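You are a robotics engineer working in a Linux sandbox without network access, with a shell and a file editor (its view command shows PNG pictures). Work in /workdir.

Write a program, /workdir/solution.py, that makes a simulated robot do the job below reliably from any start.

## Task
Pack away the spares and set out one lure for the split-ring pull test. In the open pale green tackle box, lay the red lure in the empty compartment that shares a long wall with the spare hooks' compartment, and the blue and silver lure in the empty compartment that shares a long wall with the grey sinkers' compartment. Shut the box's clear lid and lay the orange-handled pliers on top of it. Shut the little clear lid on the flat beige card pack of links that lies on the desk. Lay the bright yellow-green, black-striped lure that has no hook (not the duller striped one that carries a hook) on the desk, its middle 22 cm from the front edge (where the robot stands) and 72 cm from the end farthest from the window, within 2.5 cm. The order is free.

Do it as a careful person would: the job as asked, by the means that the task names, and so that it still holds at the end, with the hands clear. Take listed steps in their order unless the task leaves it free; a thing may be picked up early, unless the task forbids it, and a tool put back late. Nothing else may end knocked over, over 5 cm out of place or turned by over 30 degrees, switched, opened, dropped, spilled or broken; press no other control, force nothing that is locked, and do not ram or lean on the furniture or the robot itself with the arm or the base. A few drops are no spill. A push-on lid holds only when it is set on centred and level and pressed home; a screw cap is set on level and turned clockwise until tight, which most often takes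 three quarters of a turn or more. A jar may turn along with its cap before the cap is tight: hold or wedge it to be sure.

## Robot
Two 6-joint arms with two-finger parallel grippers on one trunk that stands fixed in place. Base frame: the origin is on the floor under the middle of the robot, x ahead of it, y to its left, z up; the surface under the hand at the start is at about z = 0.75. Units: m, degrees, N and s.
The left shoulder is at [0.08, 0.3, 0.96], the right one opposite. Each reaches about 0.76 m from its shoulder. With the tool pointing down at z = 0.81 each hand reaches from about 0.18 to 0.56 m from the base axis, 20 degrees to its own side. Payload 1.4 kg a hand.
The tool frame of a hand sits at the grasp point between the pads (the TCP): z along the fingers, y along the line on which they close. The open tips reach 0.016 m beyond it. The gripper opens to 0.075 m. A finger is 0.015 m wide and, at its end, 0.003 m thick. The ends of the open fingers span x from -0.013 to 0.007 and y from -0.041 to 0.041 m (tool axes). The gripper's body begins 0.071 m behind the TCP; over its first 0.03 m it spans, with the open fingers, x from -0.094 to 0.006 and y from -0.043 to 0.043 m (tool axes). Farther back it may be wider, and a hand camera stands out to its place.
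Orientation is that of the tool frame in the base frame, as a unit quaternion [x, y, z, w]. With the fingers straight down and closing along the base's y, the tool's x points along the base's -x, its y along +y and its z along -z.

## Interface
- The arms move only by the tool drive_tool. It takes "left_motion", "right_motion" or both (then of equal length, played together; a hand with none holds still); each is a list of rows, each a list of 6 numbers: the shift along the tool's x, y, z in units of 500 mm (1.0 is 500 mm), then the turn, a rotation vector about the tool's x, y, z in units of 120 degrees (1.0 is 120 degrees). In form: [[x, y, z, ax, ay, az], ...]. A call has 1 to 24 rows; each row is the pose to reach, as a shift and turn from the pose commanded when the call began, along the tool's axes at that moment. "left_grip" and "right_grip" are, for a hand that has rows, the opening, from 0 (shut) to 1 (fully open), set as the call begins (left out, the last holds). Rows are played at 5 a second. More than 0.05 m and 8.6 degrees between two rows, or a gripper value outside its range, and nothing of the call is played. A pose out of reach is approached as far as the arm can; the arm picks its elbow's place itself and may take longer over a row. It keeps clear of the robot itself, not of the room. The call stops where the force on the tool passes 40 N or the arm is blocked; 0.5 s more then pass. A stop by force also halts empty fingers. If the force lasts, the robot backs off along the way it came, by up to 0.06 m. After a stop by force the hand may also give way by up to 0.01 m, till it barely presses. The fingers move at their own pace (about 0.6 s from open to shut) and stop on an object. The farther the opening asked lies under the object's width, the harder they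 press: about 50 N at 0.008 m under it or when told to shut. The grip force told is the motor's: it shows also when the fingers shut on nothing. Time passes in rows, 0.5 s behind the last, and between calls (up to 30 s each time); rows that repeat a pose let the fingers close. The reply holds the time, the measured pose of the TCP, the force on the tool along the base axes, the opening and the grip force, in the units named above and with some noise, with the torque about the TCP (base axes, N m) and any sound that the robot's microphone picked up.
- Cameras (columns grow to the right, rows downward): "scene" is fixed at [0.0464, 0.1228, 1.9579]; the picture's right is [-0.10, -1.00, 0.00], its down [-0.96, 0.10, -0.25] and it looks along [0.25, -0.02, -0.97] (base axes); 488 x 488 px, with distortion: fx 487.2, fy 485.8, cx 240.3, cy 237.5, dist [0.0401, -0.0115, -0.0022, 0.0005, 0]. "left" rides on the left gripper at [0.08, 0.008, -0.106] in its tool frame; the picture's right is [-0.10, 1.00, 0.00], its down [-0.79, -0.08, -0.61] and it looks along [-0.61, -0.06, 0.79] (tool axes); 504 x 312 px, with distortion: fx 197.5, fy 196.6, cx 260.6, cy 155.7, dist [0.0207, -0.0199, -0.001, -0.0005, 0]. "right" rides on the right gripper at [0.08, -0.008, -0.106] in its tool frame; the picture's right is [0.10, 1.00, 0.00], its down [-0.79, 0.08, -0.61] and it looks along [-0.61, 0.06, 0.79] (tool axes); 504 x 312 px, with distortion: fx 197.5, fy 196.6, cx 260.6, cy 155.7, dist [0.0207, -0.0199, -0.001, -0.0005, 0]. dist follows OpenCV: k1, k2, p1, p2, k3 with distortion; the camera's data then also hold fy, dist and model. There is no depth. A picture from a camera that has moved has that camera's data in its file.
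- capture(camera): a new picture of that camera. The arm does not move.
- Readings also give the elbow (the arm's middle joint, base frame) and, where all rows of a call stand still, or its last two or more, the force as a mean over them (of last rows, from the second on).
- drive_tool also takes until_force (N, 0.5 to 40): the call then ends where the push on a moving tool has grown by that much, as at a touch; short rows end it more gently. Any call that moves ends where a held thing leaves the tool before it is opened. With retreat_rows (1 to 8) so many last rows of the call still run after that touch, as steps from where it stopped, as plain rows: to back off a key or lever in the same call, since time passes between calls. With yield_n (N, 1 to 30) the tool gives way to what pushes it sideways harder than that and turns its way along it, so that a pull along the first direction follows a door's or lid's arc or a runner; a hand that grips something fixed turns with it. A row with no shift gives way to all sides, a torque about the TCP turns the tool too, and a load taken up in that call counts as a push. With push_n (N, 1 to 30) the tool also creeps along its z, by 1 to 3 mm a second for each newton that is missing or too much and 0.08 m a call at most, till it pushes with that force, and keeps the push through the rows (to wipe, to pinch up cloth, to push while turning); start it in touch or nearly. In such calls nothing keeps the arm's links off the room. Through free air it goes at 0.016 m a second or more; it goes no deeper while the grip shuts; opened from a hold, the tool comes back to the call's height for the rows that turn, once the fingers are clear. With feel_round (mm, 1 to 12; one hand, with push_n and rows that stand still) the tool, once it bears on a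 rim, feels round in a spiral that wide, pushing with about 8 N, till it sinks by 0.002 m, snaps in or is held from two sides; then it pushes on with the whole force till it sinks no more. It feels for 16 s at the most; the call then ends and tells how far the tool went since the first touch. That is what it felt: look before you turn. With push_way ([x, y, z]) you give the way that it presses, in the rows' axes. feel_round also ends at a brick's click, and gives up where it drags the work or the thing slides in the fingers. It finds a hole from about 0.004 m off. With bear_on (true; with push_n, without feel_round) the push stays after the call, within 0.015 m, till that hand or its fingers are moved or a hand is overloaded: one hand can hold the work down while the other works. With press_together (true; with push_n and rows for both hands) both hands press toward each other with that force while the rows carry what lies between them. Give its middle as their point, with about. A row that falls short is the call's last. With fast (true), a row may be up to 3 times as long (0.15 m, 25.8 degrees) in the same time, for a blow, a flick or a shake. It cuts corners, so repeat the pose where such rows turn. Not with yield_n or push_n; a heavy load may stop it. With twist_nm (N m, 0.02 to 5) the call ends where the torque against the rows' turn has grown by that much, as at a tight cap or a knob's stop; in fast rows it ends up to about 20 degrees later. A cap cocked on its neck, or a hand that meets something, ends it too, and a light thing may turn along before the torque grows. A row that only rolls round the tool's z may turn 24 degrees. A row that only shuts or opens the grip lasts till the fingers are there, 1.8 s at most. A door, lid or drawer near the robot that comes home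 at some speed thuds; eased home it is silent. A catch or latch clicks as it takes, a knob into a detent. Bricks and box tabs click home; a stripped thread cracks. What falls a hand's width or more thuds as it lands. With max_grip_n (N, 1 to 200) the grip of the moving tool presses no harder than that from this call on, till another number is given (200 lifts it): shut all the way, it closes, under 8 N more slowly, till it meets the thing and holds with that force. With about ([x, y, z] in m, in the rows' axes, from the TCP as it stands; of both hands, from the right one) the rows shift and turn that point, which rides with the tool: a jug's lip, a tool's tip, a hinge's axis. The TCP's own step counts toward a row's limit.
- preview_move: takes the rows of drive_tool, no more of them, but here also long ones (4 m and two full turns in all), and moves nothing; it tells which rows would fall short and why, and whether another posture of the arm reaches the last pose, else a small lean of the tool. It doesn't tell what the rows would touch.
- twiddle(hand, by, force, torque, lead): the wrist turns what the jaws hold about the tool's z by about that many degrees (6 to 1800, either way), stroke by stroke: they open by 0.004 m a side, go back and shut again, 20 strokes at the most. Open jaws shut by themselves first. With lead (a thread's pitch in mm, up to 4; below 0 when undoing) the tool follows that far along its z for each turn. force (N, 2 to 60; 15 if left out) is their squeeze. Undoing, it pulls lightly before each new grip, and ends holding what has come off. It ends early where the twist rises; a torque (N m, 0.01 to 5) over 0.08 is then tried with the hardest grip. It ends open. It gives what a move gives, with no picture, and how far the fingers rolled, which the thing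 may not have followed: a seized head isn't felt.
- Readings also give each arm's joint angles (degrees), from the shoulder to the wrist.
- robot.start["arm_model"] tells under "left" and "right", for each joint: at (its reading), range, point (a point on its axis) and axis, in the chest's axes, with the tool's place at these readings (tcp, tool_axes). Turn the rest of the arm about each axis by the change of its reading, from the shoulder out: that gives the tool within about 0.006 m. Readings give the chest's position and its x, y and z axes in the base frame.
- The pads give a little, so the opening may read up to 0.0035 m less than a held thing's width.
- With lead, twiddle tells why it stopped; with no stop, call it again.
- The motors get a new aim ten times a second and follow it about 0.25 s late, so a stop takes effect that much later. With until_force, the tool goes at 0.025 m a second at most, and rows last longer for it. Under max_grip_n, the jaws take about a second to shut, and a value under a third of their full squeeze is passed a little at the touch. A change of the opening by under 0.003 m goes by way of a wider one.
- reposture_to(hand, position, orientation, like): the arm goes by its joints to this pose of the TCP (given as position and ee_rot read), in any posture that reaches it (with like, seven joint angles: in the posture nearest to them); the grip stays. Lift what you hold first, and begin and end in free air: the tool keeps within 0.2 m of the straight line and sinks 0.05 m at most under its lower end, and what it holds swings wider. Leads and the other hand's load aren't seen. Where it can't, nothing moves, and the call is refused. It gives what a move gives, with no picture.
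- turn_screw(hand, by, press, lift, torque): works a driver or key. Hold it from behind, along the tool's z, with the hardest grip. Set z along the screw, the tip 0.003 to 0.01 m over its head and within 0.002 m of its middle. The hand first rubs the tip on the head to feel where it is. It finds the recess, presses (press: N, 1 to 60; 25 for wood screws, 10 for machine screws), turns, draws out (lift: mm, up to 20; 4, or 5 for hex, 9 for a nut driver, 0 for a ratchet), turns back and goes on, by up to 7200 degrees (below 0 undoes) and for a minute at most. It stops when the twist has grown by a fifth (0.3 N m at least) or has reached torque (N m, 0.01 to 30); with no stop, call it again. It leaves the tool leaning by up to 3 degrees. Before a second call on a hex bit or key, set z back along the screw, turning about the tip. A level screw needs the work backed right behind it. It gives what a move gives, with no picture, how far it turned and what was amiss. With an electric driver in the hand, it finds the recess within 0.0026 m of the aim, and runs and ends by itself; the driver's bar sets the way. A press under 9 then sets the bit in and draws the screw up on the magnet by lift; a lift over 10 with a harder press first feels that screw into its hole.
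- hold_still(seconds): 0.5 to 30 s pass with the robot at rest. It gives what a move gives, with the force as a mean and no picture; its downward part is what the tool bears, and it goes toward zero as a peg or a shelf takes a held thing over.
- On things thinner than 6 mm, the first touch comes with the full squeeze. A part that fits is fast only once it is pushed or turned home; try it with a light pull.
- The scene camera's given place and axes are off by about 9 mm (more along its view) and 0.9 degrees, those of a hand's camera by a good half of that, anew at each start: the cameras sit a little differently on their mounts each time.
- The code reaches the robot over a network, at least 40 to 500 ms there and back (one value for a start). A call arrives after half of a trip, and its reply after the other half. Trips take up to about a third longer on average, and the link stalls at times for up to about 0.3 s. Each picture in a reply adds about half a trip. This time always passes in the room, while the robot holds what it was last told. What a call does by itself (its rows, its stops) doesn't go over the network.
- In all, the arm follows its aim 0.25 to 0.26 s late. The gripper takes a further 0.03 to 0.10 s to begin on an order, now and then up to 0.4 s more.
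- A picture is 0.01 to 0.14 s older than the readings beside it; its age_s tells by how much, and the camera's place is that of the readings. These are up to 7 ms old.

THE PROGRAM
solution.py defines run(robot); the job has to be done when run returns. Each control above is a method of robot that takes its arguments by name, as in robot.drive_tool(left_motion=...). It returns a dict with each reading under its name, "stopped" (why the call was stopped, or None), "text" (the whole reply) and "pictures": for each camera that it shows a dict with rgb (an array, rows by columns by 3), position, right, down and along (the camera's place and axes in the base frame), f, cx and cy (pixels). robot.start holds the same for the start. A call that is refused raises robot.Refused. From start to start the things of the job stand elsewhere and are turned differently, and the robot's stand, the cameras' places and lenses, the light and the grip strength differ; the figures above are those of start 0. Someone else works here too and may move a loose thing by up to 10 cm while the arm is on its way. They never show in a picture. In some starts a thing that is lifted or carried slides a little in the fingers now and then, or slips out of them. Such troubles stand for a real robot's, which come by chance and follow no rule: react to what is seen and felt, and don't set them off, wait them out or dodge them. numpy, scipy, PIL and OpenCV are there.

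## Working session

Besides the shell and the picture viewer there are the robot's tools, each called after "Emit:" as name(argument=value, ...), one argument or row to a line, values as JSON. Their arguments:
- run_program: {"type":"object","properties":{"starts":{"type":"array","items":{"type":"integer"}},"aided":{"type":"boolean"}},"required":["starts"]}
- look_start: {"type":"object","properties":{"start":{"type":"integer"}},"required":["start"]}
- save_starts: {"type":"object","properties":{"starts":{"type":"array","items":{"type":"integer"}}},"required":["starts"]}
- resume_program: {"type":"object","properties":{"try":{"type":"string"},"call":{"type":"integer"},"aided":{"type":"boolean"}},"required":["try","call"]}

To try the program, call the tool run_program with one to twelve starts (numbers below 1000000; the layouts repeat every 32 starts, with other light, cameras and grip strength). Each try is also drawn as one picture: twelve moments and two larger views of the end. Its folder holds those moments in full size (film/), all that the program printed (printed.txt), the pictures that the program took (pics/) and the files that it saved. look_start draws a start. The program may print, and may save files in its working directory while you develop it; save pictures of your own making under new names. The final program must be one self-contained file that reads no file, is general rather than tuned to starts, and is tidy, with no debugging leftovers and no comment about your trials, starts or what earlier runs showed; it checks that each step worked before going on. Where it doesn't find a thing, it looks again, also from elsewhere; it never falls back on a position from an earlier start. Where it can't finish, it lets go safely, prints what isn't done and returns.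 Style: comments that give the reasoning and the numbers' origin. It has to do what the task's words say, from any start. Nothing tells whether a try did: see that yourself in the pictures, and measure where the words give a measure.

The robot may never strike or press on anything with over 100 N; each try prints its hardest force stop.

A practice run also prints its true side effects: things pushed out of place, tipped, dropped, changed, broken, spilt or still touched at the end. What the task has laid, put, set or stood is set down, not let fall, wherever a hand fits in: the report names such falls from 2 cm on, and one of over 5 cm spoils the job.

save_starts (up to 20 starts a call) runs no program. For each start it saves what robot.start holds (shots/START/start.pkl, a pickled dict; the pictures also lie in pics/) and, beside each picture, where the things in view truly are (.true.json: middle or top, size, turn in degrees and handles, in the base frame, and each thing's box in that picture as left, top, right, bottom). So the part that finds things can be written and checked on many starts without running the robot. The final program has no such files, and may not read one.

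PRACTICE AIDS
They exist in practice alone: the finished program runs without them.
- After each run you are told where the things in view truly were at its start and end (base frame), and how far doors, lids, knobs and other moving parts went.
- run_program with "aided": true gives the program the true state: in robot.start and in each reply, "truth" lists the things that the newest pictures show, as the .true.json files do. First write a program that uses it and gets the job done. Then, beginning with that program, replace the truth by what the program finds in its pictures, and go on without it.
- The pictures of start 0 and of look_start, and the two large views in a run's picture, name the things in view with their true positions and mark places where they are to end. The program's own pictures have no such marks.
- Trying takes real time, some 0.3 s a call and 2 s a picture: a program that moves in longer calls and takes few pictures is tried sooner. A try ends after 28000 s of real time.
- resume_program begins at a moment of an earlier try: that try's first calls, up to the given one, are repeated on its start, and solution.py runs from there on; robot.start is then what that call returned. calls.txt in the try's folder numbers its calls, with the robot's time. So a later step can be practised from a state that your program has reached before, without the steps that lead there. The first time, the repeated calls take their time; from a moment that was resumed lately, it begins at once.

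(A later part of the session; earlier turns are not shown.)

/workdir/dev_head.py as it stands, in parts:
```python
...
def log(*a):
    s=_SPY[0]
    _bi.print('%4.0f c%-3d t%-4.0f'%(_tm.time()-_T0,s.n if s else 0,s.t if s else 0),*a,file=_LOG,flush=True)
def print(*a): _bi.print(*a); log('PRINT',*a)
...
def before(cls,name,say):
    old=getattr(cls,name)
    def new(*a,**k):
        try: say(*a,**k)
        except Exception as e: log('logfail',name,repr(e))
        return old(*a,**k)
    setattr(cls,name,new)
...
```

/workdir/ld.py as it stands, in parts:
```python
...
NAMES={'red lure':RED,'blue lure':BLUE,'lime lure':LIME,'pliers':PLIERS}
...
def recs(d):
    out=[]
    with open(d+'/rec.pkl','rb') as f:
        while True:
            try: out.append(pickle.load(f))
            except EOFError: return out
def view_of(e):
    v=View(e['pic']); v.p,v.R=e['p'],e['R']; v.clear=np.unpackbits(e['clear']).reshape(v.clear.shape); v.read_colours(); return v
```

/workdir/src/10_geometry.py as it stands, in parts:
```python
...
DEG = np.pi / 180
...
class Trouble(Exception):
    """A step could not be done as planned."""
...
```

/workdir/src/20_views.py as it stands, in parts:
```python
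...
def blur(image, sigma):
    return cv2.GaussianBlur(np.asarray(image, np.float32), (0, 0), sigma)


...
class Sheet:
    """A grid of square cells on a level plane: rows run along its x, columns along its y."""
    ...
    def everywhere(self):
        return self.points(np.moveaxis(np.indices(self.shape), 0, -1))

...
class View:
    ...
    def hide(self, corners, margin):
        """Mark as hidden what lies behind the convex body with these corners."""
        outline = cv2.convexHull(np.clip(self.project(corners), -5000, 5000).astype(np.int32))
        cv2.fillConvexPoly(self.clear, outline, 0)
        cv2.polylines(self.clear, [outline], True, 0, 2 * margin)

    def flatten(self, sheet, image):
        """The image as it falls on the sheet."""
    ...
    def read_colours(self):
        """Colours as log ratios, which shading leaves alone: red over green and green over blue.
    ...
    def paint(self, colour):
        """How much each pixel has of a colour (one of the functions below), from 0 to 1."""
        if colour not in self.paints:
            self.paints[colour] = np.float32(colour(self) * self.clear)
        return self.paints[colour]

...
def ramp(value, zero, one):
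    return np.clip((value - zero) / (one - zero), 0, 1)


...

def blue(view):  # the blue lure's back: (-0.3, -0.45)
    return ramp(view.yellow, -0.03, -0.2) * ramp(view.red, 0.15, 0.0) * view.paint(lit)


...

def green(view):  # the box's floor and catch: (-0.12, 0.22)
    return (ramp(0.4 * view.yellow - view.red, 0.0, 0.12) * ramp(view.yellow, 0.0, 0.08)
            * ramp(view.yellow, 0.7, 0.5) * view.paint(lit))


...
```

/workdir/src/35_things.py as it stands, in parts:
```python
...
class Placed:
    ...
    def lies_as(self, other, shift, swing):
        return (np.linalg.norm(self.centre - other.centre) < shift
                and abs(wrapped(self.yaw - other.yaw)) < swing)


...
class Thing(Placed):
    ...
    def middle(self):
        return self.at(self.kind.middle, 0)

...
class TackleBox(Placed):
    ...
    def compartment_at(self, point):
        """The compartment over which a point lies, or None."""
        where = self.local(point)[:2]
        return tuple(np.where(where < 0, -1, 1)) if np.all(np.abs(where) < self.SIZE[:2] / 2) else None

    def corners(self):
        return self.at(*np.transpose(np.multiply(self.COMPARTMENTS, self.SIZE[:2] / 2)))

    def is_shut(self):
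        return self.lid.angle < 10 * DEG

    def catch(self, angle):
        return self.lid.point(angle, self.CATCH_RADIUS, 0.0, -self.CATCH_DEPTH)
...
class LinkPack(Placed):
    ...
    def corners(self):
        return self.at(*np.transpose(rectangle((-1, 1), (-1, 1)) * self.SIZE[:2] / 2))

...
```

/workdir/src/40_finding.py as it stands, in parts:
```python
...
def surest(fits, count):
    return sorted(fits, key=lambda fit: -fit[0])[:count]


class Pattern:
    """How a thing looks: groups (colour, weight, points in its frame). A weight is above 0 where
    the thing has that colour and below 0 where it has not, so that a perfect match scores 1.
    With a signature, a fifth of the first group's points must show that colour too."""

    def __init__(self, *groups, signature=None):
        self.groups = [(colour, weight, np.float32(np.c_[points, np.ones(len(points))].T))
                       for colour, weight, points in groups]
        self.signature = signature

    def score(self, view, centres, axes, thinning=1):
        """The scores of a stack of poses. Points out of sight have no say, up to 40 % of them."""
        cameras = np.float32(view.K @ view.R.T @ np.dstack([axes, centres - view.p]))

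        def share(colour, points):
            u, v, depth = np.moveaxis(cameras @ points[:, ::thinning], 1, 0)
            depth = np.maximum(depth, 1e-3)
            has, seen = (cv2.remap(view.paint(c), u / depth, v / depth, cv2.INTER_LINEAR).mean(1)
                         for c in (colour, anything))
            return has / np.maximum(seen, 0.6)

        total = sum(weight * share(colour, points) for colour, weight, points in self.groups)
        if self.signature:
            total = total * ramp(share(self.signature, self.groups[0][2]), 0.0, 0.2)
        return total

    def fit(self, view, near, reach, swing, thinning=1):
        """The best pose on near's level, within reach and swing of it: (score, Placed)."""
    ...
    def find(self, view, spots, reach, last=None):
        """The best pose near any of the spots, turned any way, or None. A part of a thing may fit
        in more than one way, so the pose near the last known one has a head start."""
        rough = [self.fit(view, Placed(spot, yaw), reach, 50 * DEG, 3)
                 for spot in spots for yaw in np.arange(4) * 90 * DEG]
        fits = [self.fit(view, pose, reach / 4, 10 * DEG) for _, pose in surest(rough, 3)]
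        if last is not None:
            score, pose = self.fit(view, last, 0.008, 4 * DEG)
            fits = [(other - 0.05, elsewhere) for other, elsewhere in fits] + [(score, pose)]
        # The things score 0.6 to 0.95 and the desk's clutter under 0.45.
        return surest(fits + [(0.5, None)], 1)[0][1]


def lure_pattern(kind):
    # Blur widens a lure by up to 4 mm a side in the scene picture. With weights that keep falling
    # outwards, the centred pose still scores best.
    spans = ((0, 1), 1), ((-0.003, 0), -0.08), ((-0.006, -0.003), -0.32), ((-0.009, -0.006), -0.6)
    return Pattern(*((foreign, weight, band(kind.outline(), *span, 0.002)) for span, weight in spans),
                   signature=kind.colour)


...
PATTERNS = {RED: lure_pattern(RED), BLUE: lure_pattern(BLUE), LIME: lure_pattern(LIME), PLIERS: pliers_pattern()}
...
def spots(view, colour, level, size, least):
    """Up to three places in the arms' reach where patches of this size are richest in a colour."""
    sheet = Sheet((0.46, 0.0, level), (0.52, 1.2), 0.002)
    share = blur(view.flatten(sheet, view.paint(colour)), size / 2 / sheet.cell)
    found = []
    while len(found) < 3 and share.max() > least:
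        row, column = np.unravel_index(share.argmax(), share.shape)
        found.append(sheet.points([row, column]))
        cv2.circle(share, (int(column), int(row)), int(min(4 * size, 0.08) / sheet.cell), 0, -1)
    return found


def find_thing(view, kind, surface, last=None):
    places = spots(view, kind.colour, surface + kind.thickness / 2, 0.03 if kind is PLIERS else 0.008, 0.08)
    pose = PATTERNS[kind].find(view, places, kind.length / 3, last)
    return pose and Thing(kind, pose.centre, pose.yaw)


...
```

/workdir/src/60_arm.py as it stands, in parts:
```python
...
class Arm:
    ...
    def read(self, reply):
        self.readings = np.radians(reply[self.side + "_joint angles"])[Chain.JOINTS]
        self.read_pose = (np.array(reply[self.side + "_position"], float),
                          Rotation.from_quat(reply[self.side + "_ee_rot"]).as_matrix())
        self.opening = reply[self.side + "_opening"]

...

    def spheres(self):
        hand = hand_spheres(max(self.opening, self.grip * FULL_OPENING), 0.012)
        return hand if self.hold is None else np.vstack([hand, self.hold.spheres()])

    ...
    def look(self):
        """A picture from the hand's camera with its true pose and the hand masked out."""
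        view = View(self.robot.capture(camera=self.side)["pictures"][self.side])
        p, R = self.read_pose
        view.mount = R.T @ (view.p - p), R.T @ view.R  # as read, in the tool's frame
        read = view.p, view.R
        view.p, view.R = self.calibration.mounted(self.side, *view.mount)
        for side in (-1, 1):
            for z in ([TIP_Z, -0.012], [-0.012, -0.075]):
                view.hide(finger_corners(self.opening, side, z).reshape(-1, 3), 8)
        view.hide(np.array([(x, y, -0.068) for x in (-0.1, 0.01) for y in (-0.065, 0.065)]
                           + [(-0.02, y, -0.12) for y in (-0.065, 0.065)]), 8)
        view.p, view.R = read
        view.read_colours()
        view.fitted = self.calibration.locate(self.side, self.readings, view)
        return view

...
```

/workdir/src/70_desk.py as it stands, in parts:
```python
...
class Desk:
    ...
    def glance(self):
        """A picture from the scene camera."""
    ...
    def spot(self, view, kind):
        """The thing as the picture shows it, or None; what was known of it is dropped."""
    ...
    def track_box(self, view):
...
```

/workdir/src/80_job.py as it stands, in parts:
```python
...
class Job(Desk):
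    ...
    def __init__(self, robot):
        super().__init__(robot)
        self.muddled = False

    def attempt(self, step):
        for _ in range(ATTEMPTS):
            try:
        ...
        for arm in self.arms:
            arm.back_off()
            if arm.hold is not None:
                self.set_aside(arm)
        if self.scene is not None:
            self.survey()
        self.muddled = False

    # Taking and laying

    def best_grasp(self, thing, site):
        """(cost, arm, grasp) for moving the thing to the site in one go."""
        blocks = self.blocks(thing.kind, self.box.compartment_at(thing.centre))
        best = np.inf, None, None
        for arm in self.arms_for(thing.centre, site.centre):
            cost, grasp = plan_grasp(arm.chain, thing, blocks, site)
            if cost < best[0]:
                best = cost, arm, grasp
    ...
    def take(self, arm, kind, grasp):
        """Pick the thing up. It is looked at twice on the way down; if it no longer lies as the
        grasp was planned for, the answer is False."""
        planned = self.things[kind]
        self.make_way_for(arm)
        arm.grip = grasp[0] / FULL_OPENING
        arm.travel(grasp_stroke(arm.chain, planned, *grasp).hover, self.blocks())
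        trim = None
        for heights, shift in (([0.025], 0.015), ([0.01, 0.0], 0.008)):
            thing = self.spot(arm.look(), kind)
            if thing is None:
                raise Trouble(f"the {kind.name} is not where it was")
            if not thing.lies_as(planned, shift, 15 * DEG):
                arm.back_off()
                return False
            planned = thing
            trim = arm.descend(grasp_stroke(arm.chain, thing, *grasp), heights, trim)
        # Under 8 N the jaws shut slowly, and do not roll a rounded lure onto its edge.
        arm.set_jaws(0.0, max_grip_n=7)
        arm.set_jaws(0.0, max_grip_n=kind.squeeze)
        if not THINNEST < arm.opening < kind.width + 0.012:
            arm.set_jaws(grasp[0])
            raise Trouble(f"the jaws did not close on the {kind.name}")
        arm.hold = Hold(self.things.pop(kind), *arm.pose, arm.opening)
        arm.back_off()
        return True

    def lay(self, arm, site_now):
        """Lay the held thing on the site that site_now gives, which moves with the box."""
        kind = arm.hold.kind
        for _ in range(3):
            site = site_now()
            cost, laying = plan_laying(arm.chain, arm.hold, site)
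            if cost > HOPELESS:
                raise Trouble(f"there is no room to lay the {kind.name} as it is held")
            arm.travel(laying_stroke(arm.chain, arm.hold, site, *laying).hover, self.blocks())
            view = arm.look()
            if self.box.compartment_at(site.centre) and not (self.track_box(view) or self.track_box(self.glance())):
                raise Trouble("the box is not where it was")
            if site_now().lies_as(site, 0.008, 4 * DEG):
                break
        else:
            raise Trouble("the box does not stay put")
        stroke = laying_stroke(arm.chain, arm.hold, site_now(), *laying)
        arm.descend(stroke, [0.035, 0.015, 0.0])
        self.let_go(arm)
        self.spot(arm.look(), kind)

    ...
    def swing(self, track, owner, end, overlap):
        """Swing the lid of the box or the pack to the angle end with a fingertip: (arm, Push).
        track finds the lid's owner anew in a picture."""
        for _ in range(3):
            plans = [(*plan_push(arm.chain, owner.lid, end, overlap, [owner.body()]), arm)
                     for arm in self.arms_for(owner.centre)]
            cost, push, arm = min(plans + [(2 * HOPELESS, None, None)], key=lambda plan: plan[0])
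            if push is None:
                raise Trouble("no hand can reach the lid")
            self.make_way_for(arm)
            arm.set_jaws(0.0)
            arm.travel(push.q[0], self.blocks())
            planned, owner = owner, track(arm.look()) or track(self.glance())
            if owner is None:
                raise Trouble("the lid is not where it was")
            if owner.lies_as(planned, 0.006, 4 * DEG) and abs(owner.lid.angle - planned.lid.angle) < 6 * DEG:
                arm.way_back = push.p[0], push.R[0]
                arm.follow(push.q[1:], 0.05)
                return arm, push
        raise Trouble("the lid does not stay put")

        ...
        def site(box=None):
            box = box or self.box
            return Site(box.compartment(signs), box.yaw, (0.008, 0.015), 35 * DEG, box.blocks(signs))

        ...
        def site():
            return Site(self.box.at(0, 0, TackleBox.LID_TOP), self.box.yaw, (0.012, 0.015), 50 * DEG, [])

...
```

View /workdir/v/b.png

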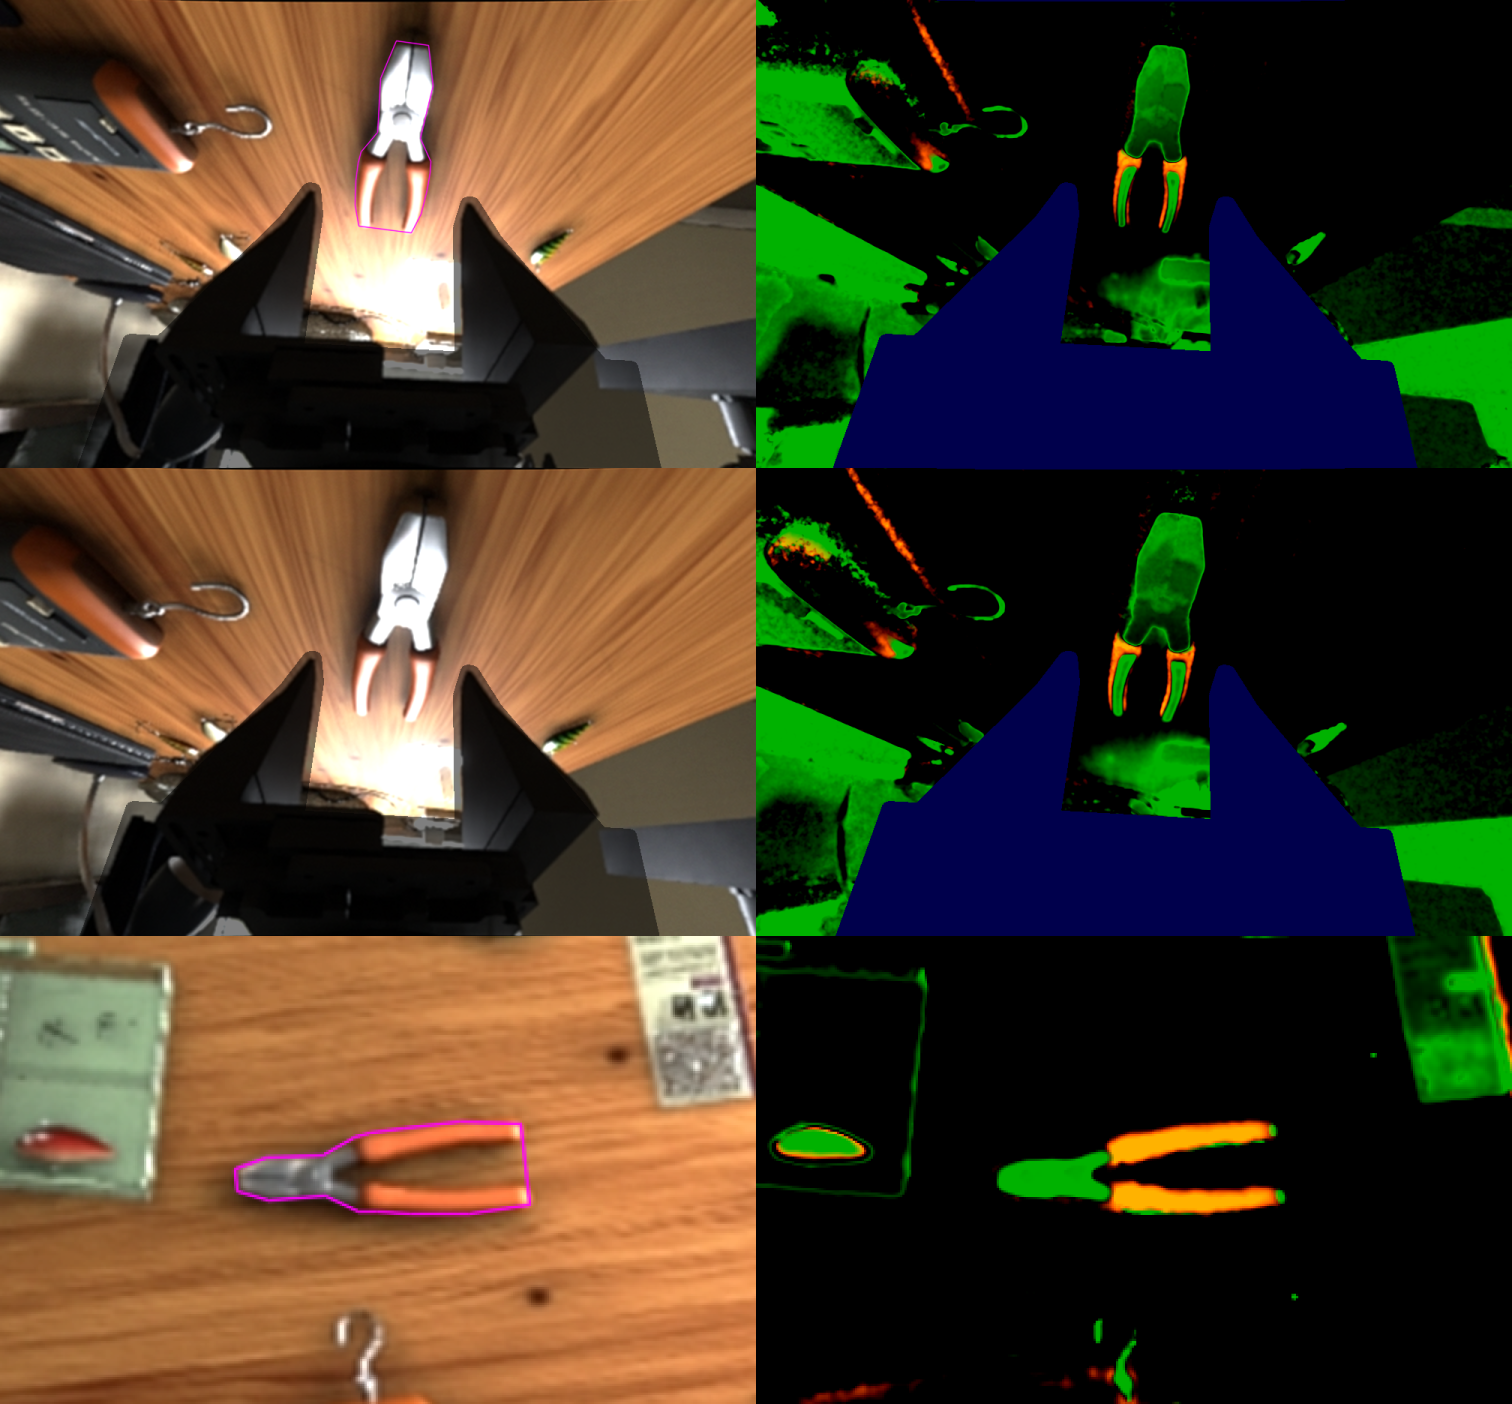

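View /workdir/v/a.png

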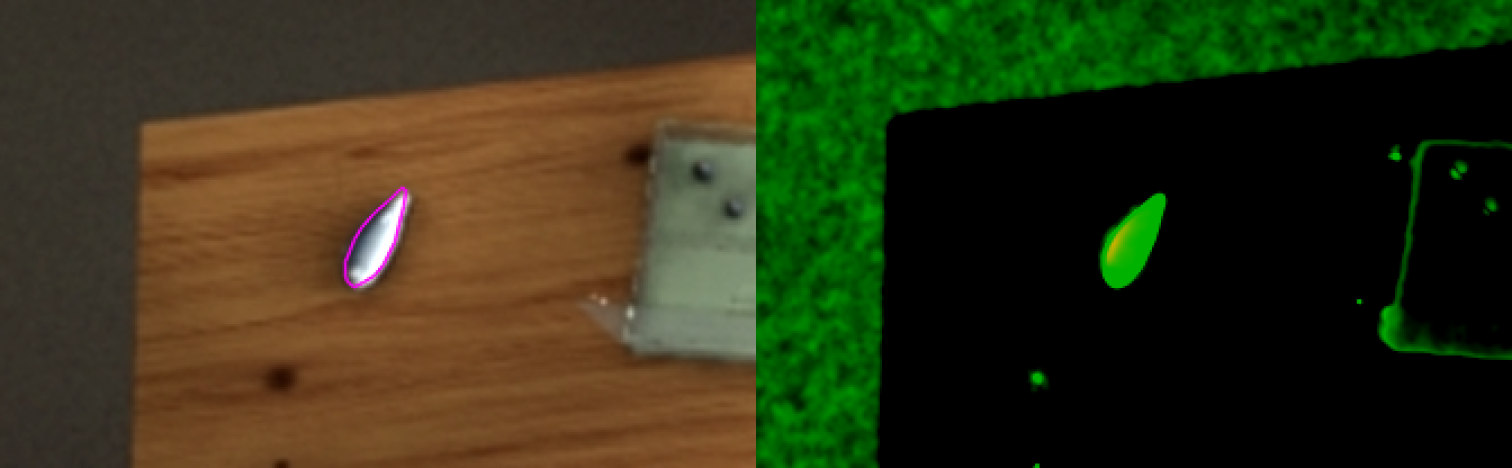

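```bash
cd /workdir && cat > brief.sh <<'EOF'
#!/bin/bash
# brief.sh dir [from-pattern] : compact log
awk '{ $1=""; print }' $1/log.txt | grep -vE "travel|look (left|right) True|glance|plan_look|jaws .* \{\}|best_grasp 0" | sed -e 's/ -truth/ T/; s/yellow-green lure/lime/; s/blue and silver lure/blue/; s/red lure/red/' | cut -c1-${W:-135}
EOF
chmod +x brief.sh; ./brief.sh runs/010_start18 | grep -v glide
```

```text
 c0 t0 ===== get_bearings
 c23 t65 calibrated scene (6.9 6.1 -3.5) (1.1 0.5 0.9)
 c24 t65 pack ('(487.7 307.1 750.0)', '(91.4)', '0.75') T (-12.3 7.1) (1.4)
 c24 t65 spot red (409.6 33.9 755.5) (-22.3) T (-6.4 6.9 -0.5) (1.7) 0.87
 c24 t65 spot blue (470.5 -398.7 755.5) (0.4) T (1.5 9.3 -0.5) (1.4) 0.94
 c24 t65 spot lime (446.0 184.1 756.5) (268.1) T (-8.0 5.1 0.5) (-1.9) 0.90
 c24 t65 spot pliers (594.4 114.6 758.0) (66.5) T (-14.6 13.6 0.0) (1.5) 0.72
 c26 t72 box ('(499.1 -148.3 750.0)', '(276.9)', '(95.0)', '0.92') T (-2.9 8.7) (0.9) 95.0
 c26 t72 held {(-1, -1): 'hooks', (1, -1): 'sinkers', (-1, 1): 'nothing', (1, 1): 'nothing'}
 c26 t72 edges (array([ 0.3519, -0.35 , 0.75 ]), array([0.9998, 0.0208, 0. ])) (array([ 0.3619, -0.5422, 0.75 ]), array([-0.0172, 0.999
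 c26 t72 ===== pack_red_lure
 c26 t72 plan_move red left None
 c29 t90 spot red (409.8 34.3 755.5) (-22.7) T (-6.2 7.3 -0.5) (1.3) 0.93
 c31 t94 spot red (409.8 34.0 755.5) (-22.7) T (-6.2 7.0 -0.5) (1.3) 0.92
 c34 t101 jaws 0.0 -> 27.4 {'max_grip_n': 7} 6.5
 c35 t102 jaws 0.0 -> 26.7 {'max_grip_n': 25} 24.0
 c36 t105 take True opening 26.7 (5.0 0.0 13.6)
 c36 t105 plan_laying 1.30 0.7 (-10.5 22.9 17.4) (-2.2 7.6) 0.3
 c38 t111 box ('(498.2 -143.5 750.0)', '(276.1)', '(95.0)', '0.74') T (-3.8 13.5) (0.1) 95.0
 c41 t118 let_go opening 26.7 (531.4 -82.0 776.9) [-3.1, 2.5, 0.6]
 c44 t122 spot red (540.6 -86.8 758.5) (-94.0) T (-3.4 11.2 -0.5) (2.0) 0.75
 c44 t122 ===== pack_blue_lure
 c44 t122 best_grasp 1.85 ('right', '(52.0)', '0.6', '(11.5 -0.4)', '(0.0)')
 c44 t122 plan_push 0.96
 c44 t122 plan_push 23.88
 c49 t144 box ('(500.7 -148.4 750.0)', '(276.7)', '(95.0)', '0.73') T (-2.3 8.6) (1.7) 94.9
 c50 t148 swung right (602.0 -155.1 921.5) miss (-0.7 -0.8 -3.9)
 c51 t150 plan_move blue right None
 c53 t156 spot blue (471.0 -400.0 755.5) (-0.4) T (2.0 8.0 -0.5) (0.6) 0.95
 c55 t160 spot blue (471.1 -400.2 755.5) (-0.8) T (2.1 7.8 -0.5) (0.2) 0.95
 c58 t168 jaws 0.0 -> 28.4 {'max_grip_n': 7} 6.9
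 c59 t169 jaws 0.0 -> 27.8 {'max_grip_n': 25} 22.9
 c60 t172 take True opening 27.8 (1.1 0.0 14.6)
 c60 t172 plan_laying 0.62 0.3 (1.3 6.3 11.9) (0.0 6.8) 0.7
 c62 t179 box ('(501.9 -150.6 750.0)', '(275.4)', '(109.0)', '0.79') T (-1.1 6.4) (0.4) 109.5
 c65 t186 let_go opening 27.8 (543.7 -189.0 775.9) [-4.9, 0.3, 1.4]
 c68 t190 spot blue (551.0 -192.0 758.5) (-84.8) T (-1.0 10.0 -0.5) (0.2) 0.94
 c68 t190 ===== shut_box
 c70 t196 pack ('(488.9 309.6 750.0)', '(91.1)', '0.74') T (-11.1 9.6) (1.1)
 c70 t196 box ('(501.9 -147.8 750.0)', '(276.1)', '(115.0)', '0.72') T (-2.1 9.2) (1.1) 115.0
 c70 t196 spot red (542.0 -86.8 758.5) (-93.2) T (-3.0 11.2 -0.5) (2.8) 0.85
 c70 t196 spot blue (551.4 -191.3 758.5) (-85.6) T (-0.6 10.7 -0.5) (-0.6) 0.93
 c70 t196 spot lime (447.1 185.9 756.5) (268.3) T (-6.9 6.9 0.5) (-1.7) 0.90
 c70 t196 spot pliers (596.2 115.8 758.0) (66.5) T (-12.8 14.8 0.0) (1.5) 0.72
 c70 t196 plan_push 4.37
 c70 t196 plan_push 52.11
 c73 t210 box None
 c74 t210 box None
 c74 t210 PRINT Trouble: the lid is not where it was.
 c74 t210 == recover
 c76 t218 pack ('(489.0 309.8 750.0)', '(91.1)', '0.75') T (-11.0 9.8) (1.1)
 c76 t218 box ('(502.2 -147.7 750.0)', '(276.1)', '(115.0)', '0.72') T (-1.8 9.3) (1.1) 115.0
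 c76 t218 spot red (542.4 -86.9 758.5) (-93.4) T (-2.6 11.1 -0.5) (2.6) 0.85
 c76 t218 spot blue (551.9 -191.5 758.5) (-85.5) T (-0.1 10.5 -0.5) (-0.5) 0.94
 c76 t218 spot lime (447.3 186.1 756.5) (268.2) T (-6.7 7.1 0.5) (-1.8) 0.89
 c76 t218 spot pliers (596.6 116.0 758.0) (66.5) T (-12.4 15.0 0.0) (1.5) 0.72
 c77 t218 pack ('(488.9 309.8 750.0)', '(91.2)', '0.75') T (-11.1 9.8) (1.2)
 c77 t218 box ('(502.2 -147.7 750.0)', '(276.1)', '(115.0)', '0.72') T (-1.8 9.3) (1.1) 115.0
 c77 t218 spot red (542.3 -87.0 758.5) (-93.2) T (-2.7 11.0 -0.5) (2.8) 0.86
 c77 t218 spot blue (551.8 -191.3 758.5) (-85.7) T (-0.2 10.7 -0.5) (-0.7) 0.93
 c77 t218 spot lime (447.3 186.1 756.5) (268.3) T (-6.7 7.1 0.5) (-1.7) 0.89
 c77 t218 spot pliers (596.5 116.1 758.0) (66.6) T (-12.5 15.1 0.0) (1.6) 0.72
 c77 t218 plan_push 4.53
 c77 t218 plan_push 64.90
 c80 t234 box None
 c81 t234 box ('(502.6 -148.3 750.0)', '(277.1)', '(115.0)', '0.53') T (-1.4 8.7) (2.1) 115.0
 c83 t244 call drive_tool ['heard: thud']
 c83 t244 swung right (448.6 -174.3 806.0) miss (1.0 -2.0 -3.4)
 c88 t255 pack ('(489.0 309.8 750.0)', '(91.2)', '0.75') T (-11.0 9.8) (1.2)
 c88 t255 box ('(502.0 -147.7 750.0)', '(276.2)', '(4.0)', '0.66') T (-2.0 9.3) (1.2) -0.0
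 c88 t255 spot lime (447.2 186.2 756.5) (268.5) T (-6.8 7.2 0.5) (-1.5) 0.89
 c88 t255 spot pliers (596.6 116.2 758.0) (66.5) T (-12.4 15.2 0.0) (1.5) 0.73
 c88 t255 ===== lay_pliers
 c88 t255 best_grasp 2.35 ('left', '(75.0)', '-0.9', '(-9.9 10.0)', '(0.0)')
 c88 t255 plan_move pliers left None
 c91 t266 spot pliers (596.5 115.9 758.0) (65.6) T (-12.5 14.9 0.0) (0.6) 0.80
 c93 t269 spot pliers (596.4 116.1 758.0) (65.7) T (-12.6 15.1 0.0) (0.7) 0.80
 c96 t277 jaws 0.0 -> 47.9 {'max_grip_n': 7} 9.9
 c97 t278 jaws 0.0 -> 47.5 {'max_grip_n': 50} 50.6
 c98 t281 take True opening 47.5 (0.4 -0.0 15.4)
 c98 t281 plan_laying 1.07 -0.5 (-29.5 -9.8 -18.1) (-8.2 -9.0) 1.0
 c101 t291 box ('(503.9 -148.8 750.0)', '(276.4)', '(4.0)', '0.67') T (-0.1 8.2) (1.4) -0.0
 c104 t297 let_go opening 47.5 (489.1 -139.8 823.0) [-7.4, 6.6, -0.5]
 c107 t301 spot pliers (497.6 -145.2 798.0) (-112.2) T (4.6 3.8 1.0) (1.8) 0.81
 c107 t301 ===== shut_pack
 c109 t306 pack ('(487.4 309.5 750.0)', '(91.1)', '0.89') T (-12.6 9.5) (1.1)
 c109 t306 plan_push 0.00
 c112 t313 pack ('(487.6 310.6 750.0)', '(91.7)', '0.78') T (-12.4 10.6) (1.7)
 c113 t318 swung left (534.4 307.3 778.1) miss (-1.5 1.0 -4.0)
 c114 t319 call drive_tool ['heard: thud']
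 c115 t322 ===== set_out_lure
 c115 t322 plan_move lime left None
 c117 t326 spot lime (446.4 185.1 756.5) (269.3) T (-7.6 6.1 0.5) (-0.7) 0.94
 c119 t329 spot lime (446.2 184.9 756.5) (269.2) T (-7.8 5.9 0.5) (-0.8) 0.92
 c122 t336 jaws 0.0 -> 23.2 {'max_grip_n': 7} 9.2
 c123 t337 jaws 0.0 -> 22.7 {'max_grip_n': 25} 26.1
 c124 t340 take True opening 22.7 (-0.9 0.0 10.3)
 c124 t340 plan_laying 0.00 -0.2 (-1.7 0.7 -0.6) (0.1 -0.0) 0.3
 c129 t350 let_go opening 22.7 (560.7 182.0 767.3) [0.0, -0.5, 1.9]
 c132 t354 spot lime (558.0 180.5 756.5) (-91.0) T (-7.0 9.5 0.5) (-1.0) 0.92
 c132 t354 ===== check_again
 c134 t360 pack ('(493.3 311.0 750.0)', '(90.3)', '0.75') T (-11.7 11.0) (1.3)
 c134 t360 box ('(501.7 -147.2 750.0)', '(276.1)', '(3.5)', '0.58') T (-2.3 9.8) (1.1) -0.0
 c134 t360 spot lime (557.7 180.9 756.5) (-90.0) T (-7.3 9.9 0.5) (0.0) 0.88
 c134 t360 spot pliers (496.3 -145.3 798.0) (-112.2) T (3.3 3.7 1.0) (1.8) 0.71
 c134 t360 END cpu 102
```

```bash
cd /workdir && cat > ed.py <<'EOF'
def sub(path,old,new,count=1):
    p='/workdir/src/'+path; s=open(p).read()
    assert s.count(old)>=1,('missing',old[:60]); assert count==0 or s.count(old)==count,('count',s.count(old),old[:60])
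    open(p,'w').write(s.replace(old,new))
def between(path,a,b,new):
    p='/workdir/src/'+path; s=open(p).read(); i=s.index(a); j=s.index(b,i+1) if b else len(s)
    open(p,'w').write(s[:i]+new+s[j:])
EOF
python - <<'EOF'
from ed import *
sub('20_views.py','''def green(view):  # the box's floor and catch: (-0.12, 0.22)
    return (ramp(0.4 * view.yellow - view.red, 0.0, 0.12) * ramp(view.yellow, 0.0, 0.08)
            * ramp(view.yellow, 0.7, 0.5) * view.paint(lit))''','''def green(view):  # the box's floor and catch: (-0.12, 0.22); what glare has burnt out has no hue
    return (ramp(0.4 * view.yellow - view.red, 0.0, 0.12) * ramp(view.yellow, 0.0, 0.08)
            * ramp(view.yellow, 0.7, 0.5) * view.paint(lit) * ramp(np.float32(view.rgb.min(-1)), 240, 220))''')
sub('20_views.py','''def blue(view):  # the blue lure's back: (-0.3, -0.45)
    return ramp(view.yellow, -0.03, -0.2) * ramp(view.red, 0.15, 0.0) * view.paint(lit)''','''def blue(view):  # the blue lure's back: (-0.3, -0.45), or (-0.05, -0.12) where it mirrors the window
    return ramp(view.yellow, -0.01, -0.12) * ramp(view.red, 0.15, 0.05) * view.paint(lit)''')
sub('40_finding.py',"With a signature, a fifth of the first group's points must show that colour too.","With a signature, an eighth of the first group's points must show that colour too.")
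sub('40_finding.py',"self.groups[0][2]), 0.0, 0.2)","self.groups[0][2]), 0.0, 0.125)")
between('40_finding.py','''        if last is not None:
            score, pose''','''def lure_pattern''','''        # The things score 0.6 to 0.95 and the desk's clutter under 0.45. Glare may take that down to
        # 0.4, which will do where the thing lay before.
        score, pose = surest(fits + [(0.5, None)], 1)[0]
        if last is not None:
            own, near = self.fit(view, last, 0.008, 4 * DEG)
            if own > (0.35 if pose is None else score - 0.05):
                return near
        return pose


''')
sub('60_arm.py','''        view.p, view.R = read
        view.read_colours()''','''        if self.hold is not None:
            view.hide(self.hold.corners(), 10)
        view.p, view.R = read
        view.read_colours()''')
sub('55_grasps.py','''    def spheres(self):
        own = self.kind.spheres()''','''    def corners(self):
        outline = self.kind.outline()
        faces = [np.c_[outline, np.full(len(outline), side * self.kind.thickness / 3)] for side in (-1, 1)]
        return self.centre + np.vstack(faces) @ self.axes.T

    def spheres(self):
        own = self.kind.spheres()''')
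sub('80_job.py','''        self.muddled = False

    def attempt''','''        self.muddled = False
        self.missed = None  # where a thing was last looked for in vain

    def attempt''')
sub('80_job.py','''    # Taking and laying
''','''    def sighting(self, name, expected, seen):
        """The thing as a close look has shown it. Glare or the arm itself may hide it from there:
        if it is missed a second time, after a survey has found it unmoved, that place holds."""
        if seen is None:
            missed, self.missed = self.missed, expected
            if missed is None or not missed.lies_as(expected, 0.008, 5 * DEG):
                raise Trouble(f"cannot see the {name} in the place expected")
        return seen or expected

    # Taking and laying
''')
sub('80_job.py','''            thing = self.spot(arm.look(), kind)
            if thing is None:
                raise Trouble(f"the {kind.name} is not where it was")
''','''            thing = self.things[kind] = self.sighting(kind.name, planned, self.spot(arm.look(), kind))
''')
sub('80_job.py','''            if self.box.compartment_at(site.centre) and not (self.track_box(view) or self.track_box(self.glance())):
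                raise Trouble("the box is not where it was")
''','''            if self.box.compartment_at(site.centre):
                self.sighting("box", self.box, self.track_box(view) or self.track_box(self.glance()))
''')
sub('80_job.py','''            planned, owner = owner, track(arm.look()) or track(self.glance())
            if owner is None:
                raise Trouble("the lid is not where it was")
''','''            planned, owner = owner, self.sighting("lid", owner, track(arm.look()) or track(self.glance()))
''')
EOF
cat > t15.py <<'EOF'
# false positives: blue lure / all kinds vs truth on every recorded view of the given runs
exec(open('ld.py').read())
for d in sys.argv[1:]:
  for e in recs(d):
    if not e['truth']: continue
    T={t['name']:t for t in e['truth']}; v=view_of(e); out=''
    for n,k in NAMES.items():
        t=T.get(n); th=find_thing(v,k,t['foot_top_z'][0] if t and 0.79<t['centre'][2]<0.8 else 0.75)
        if th:
            sc=PATTERNS[k].score(v,th.centre[None],th.axes[None])[0]
            if t is None or np.hypot(*(th.middle()-t['centre'])[:2])>0.025 and t['centre'][2]<0.8 and not e.get('hold'): out+=' |FALSE %s %.2f %s'%(n,sc,th.centre)
            elif sc<0.6: out+=' |weak %s %.2f'%(n,sc)
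        elif t and e['side']=='scene': out+=' |missed '+n
    if out: print(d[5:],e['call'],e['side'],out,flush=True)
EOF
export OMP_NUM_THREADS=1; python t15.py runs/010_start2 runs/010_start7 > v/1.txt & python t15.py runs/010_start14 runs/010_start18 runs/009_start1 > v/2.txt; wait; cat v/1.txt v/2.txt
```

```text
010_start2 5 scene  |FALSE pliers 0.76 [0.542 0.059 0.758]
010_start2 9 left  |FALSE blue lure 0.76 [ 0.655 -0.045  0.755] |weak lime lure 0.57
010_start2 26 right  |FALSE blue lure 0.75 [ 0.568 -0.563  0.755]
010_start2 29 right  |weak pliers 0.52
010_start2 62 right  |weak blue lure 0.53
010_start7 9 left  |FALSE blue lure 0.57 [0.37  0.129 0.755]
010_start7 40 right  |weak pliers 0.56
010_start7 57 right  |weak blue lure 0.60
010_start7 63 right  |weak red lure 0.54
010_start7 69 right  |weak pliers 0.53
010_start7 79 left  |FALSE blue lure 0.62 [ 0.594 -0.075  0.755]
010_start7 91 scene  |missed pliers
010_start7 99 left  |FALSE blue lure 0.60 [0.674 0.146 0.755]
010_start7 109 left  |FALSE blue lure 0.70 [0.552 0.057 0.755]
010_start7 111 left  |FALSE blue lure 0.61 [0.553 0.066 0.755]
010_start14 5 scene  |FALSE blue lure 0.95 [ 0.402 -0.294  0.755]
010_start14 22 right  |weak pliers 0.53
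010_start14 28 right  |weak pliers 0.58
010_start14 30 right  |weak pliers 0.58
010_start14 70 right  |FALSE blue lure 0.52 [ 0.729 -0.094  0.755]
010_start14 79 left  |weak red lure 0.52 |FALSE blue lure 0.53 [0.707 0.084 0.755]
010_start14 81 left  |FALSE blue lure 0.59 [ 0.522 -0.254  0.755]
010_start14 94 left  |FALSE blue lure 0.65 [ 0.522 -0.465  0.755]
010_start14 96 left  |FALSE blue lure 0.81 [0.426 0.074 0.755]
010_start14 120 left  |FALSE blue lure 0.78 [0.59  0.033 0.755]
010_start18 5 scene  |FALSE lime lure 0.90 [0.457 0.153 0.756]
010_start18 7 left  |weak pliers 0.60
010_start18 9 left  |FALSE blue lure 0.70 [ 0.661 -0.059  0.755]
010_start18 29 left  |FALSE blue lure 0.60 [ 0.452 -0.398  0.755]
010_start18 31 left  |FALSE blue lure 0.58 [ 0.447 -0.383  0.755]
010_start18 44 left  |weak blue lure 0.55
010_start18 49 right  |FALSE pliers 0.53 [0.599 0.132 0.758]
010_start18 74 scene  |FALSE red lure 0.52 [ 0.543 -0.07   0.755] |missed blue lure
010_start18 81 scene  |missed red lure |missed blue lure
010_start18 91 left  |FALSE blue lure 0.65 [ 0.563 -0.068  0.755]
010_start18 107 left  |weak red lure 0.50
010_start18 134 scene  |missed red lure
009_start1 9 left  |FALSE blue lure 0.60 [ 0.502 -0.026  0.755]
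009_start1 31 left  |FALSE blue lure 0.55 [ 0.362 -0.413  0.755]
009_start1 33 left  |FALSE blue lure 0.58 [ 0.339 -0.298  0.755]
009_start1 46 left  |FALSE blue lure 0.70 [ 0.654 -0.285  0.755]
009_start1 83 left  |FALSE blue lure 0.56 [0.649 0.133 0.755]
009_start1 85 left  |FALSE blue lure 0.56 [0.649 0.132 0.755]
009_start1 98 left  |weak blue lure 0.59
009_start1 110 left  |FALSE blue lure 0.55 [0.709 0.133 0.755]
009_start1 132 left  |FALSE blue lure 0.55 [0.657 0.135 0.755]
```

```bash
cd /workdir && python - <<'EOF'
from ed import *
sub('20_views.py','''def blue(view):  # the blue lure's back: (-0.3, -0.45), or (-0.05, -0.12) where it mirrors the window
    return ramp(view.yellow, -0.01, -0.12) * ramp(view.red, 0.15, 0.05) * view.paint(lit)''','''def blue(view):  # the blue lure's back: (-0.3, -0.45)
    return ramp(view.yellow, -0.04, -0.2) * ramp(view.red, 0.12, 0.0) * view.paint(lit)''')
sub('40_finding.py','''    """Up to three places in the arms' reach where patches of this size are richest in a colour."""
    sheet = Sheet((0.46, 0.0, level), (0.52, 1.2), 0.002)
    share = blur(view.flatten(sheet, view.paint(colour)), size / 2 / sheet.cell)
''','''    """Up to three places in the arms' reach where patches of this size are richest in a colour.
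    Seen flatter than 35 degrees, tall clutter would be taken for things on the desk."""
    sheet = Sheet((0.46, 0.0, level), (0.52, 1.2), 0.002)
    away = sheet.everywhere() - view.p
    steep = np.hypot(away[..., 0], away[..., 1]) * np.tan(35 * DEG) < -away[..., 2]
    share = blur(view.flatten(sheet, view.paint(colour)), size / 2 / sheet.cell) * steep
''')
EOF
sed -i "s/    if not e\['truth'\]: continue/    if not e['truth'] or e['call']==5: continue/" t15.py
export OMP_NUM_THREADS=1; python t15.py runs/010_start2 runs/010_start7 > v/1.txt & python t15.py runs/010_start14 runs/010_start18 runs/009_start1 > v/2.txt; wait; cat v/1.txt v/2.txt | grep -v "^[^|]*|weak[^|]*$"; grep -c weak v/1.txt v/2.txt; grep scene v/1.txt v/2.txt | grep weak;  python ov.py runs/010_start2 blue 24;  python ov.py runs/010_start2 pliers 83 85; python ov.py runs/010_start7 pliers 88 91
```

```text
010_start2 26 right  |FALSE blue lure 0.75 [ 0.568 -0.563  0.755]
010_start7 91 scene  |missed pliers
010_start14 120 left  |FALSE blue lure 0.73 [0.59  0.034 0.755]
010_start18 74 scene  |FALSE red lure 0.52 [ 0.543 -0.07   0.755] |missed blue lure
010_start18 81 scene  |missed red lure |missed blue lure
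010_start18 134 scene  |missed red lure
009_start1 83 left  |FALSE blue lure 0.53 [0.652 0.133 0.755]
009_start1 85 left  |FALSE blue lure 0.56 [0.65  0.132 0.755]
009_start1 134 scene  |missed blue lure
v/1.txt:5
v/2.txt:9
24 [ 0.391 -0.448  0.755] 148.555546480767 [0.641]
83 [0.527 0.042 0.758] 266.1917463607881 [0.669]
85 [0.527 0.042 0.758] 266.3902897184381 [0.665]
```

```bash
cd /workdir && grep -E " c(8[4-9]|9[0-3]) " runs/010_start7/log.txt | cut -c1-150;  python ov.py runs/010_start7 pliers 91 && cp v/a.png v/b.png; python ov.py runs/010_start2 blue 26 && cp v/a.png v/c.png;  python ov.py runs/010_start14 blue 120; python -c "
import cv2,numpy as np
cv2.imwrite('v/a.png',np.vstack([cv2.imread('v/%s.png'%n) for n in 'bca']))"
```

```text
 402 c84  t237    glide left (500.8 92.3 777.9) miss (0.9 -0.5 -0.3) (-0.2 0.2 -0.1) F [-5.2, 2.4, 0.9] o 75.1
 404 c85  t239    glide left (505.7 93.6 767.9) miss (0.6 0.1 -0.7) (0.1 -0.4 0.2) F [-6.0, 2.4, 1.8] o 75.1
 408 c86  t242    jaws 0.0 -> 47.8 {'max_grip_n': 7} 7.3
 410 c87  t244    jaws 0.0 -> 46.9 {'max_grip_n': 50} 47.7
 414 c88  t246    glide left (479.1 86.8 822.9) miss (2.8 -2.8 11.4) (-0.3 -1.7 0.4) F [2.5, -1.6, -4.2] o 46.9
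 414 c88  t246  take True opening 46.9 (2.2 -0.0 11.1)
 414 c88  t246    plan_laying 0.42 0.4 (31.1 26.2 4.6) (-2.4 -11.0) 0.9
 424 c89  t252    travel left (453.9 -95.8 865.5) miss (2.3 -4.7 3.8) (-0.9 -0.7 -0.5) o 46.9
 427 c90  t252  look left True (0.5 2.4 -1.1) (0.6 -0.2 0.1) at (452.6 -90.2 861.1)
 428 c90  t252    box None
 432 c91  t252  glance
 433 c91  t252    box ('(475.4 -124.7 750.0)', '(249.8)', '(1.0)', '0.82') -truth (10.4 1.3) (-0.2) -0.0
 436 c92  t257    glide left (459.5 -103.9 845.5) miss (2.7 -5.1 2.4) (-1.0 -0.6 -0.3) F [-6.6, 5.5, -2.6] o 46.9
 439 c93  t259    glide left (462.7 -112.5 825.5) miss (-0.8 0.8 1.0) (-0.0 0.1 0.3) F [-6.9, 6.3, -2.7] o 46.9
26 [ 0.573 -0.567  0.755] -33.89944226226918 [0.747]
120 [0.587 0.04  0.755] 110.53936348199689 [0.73]
```

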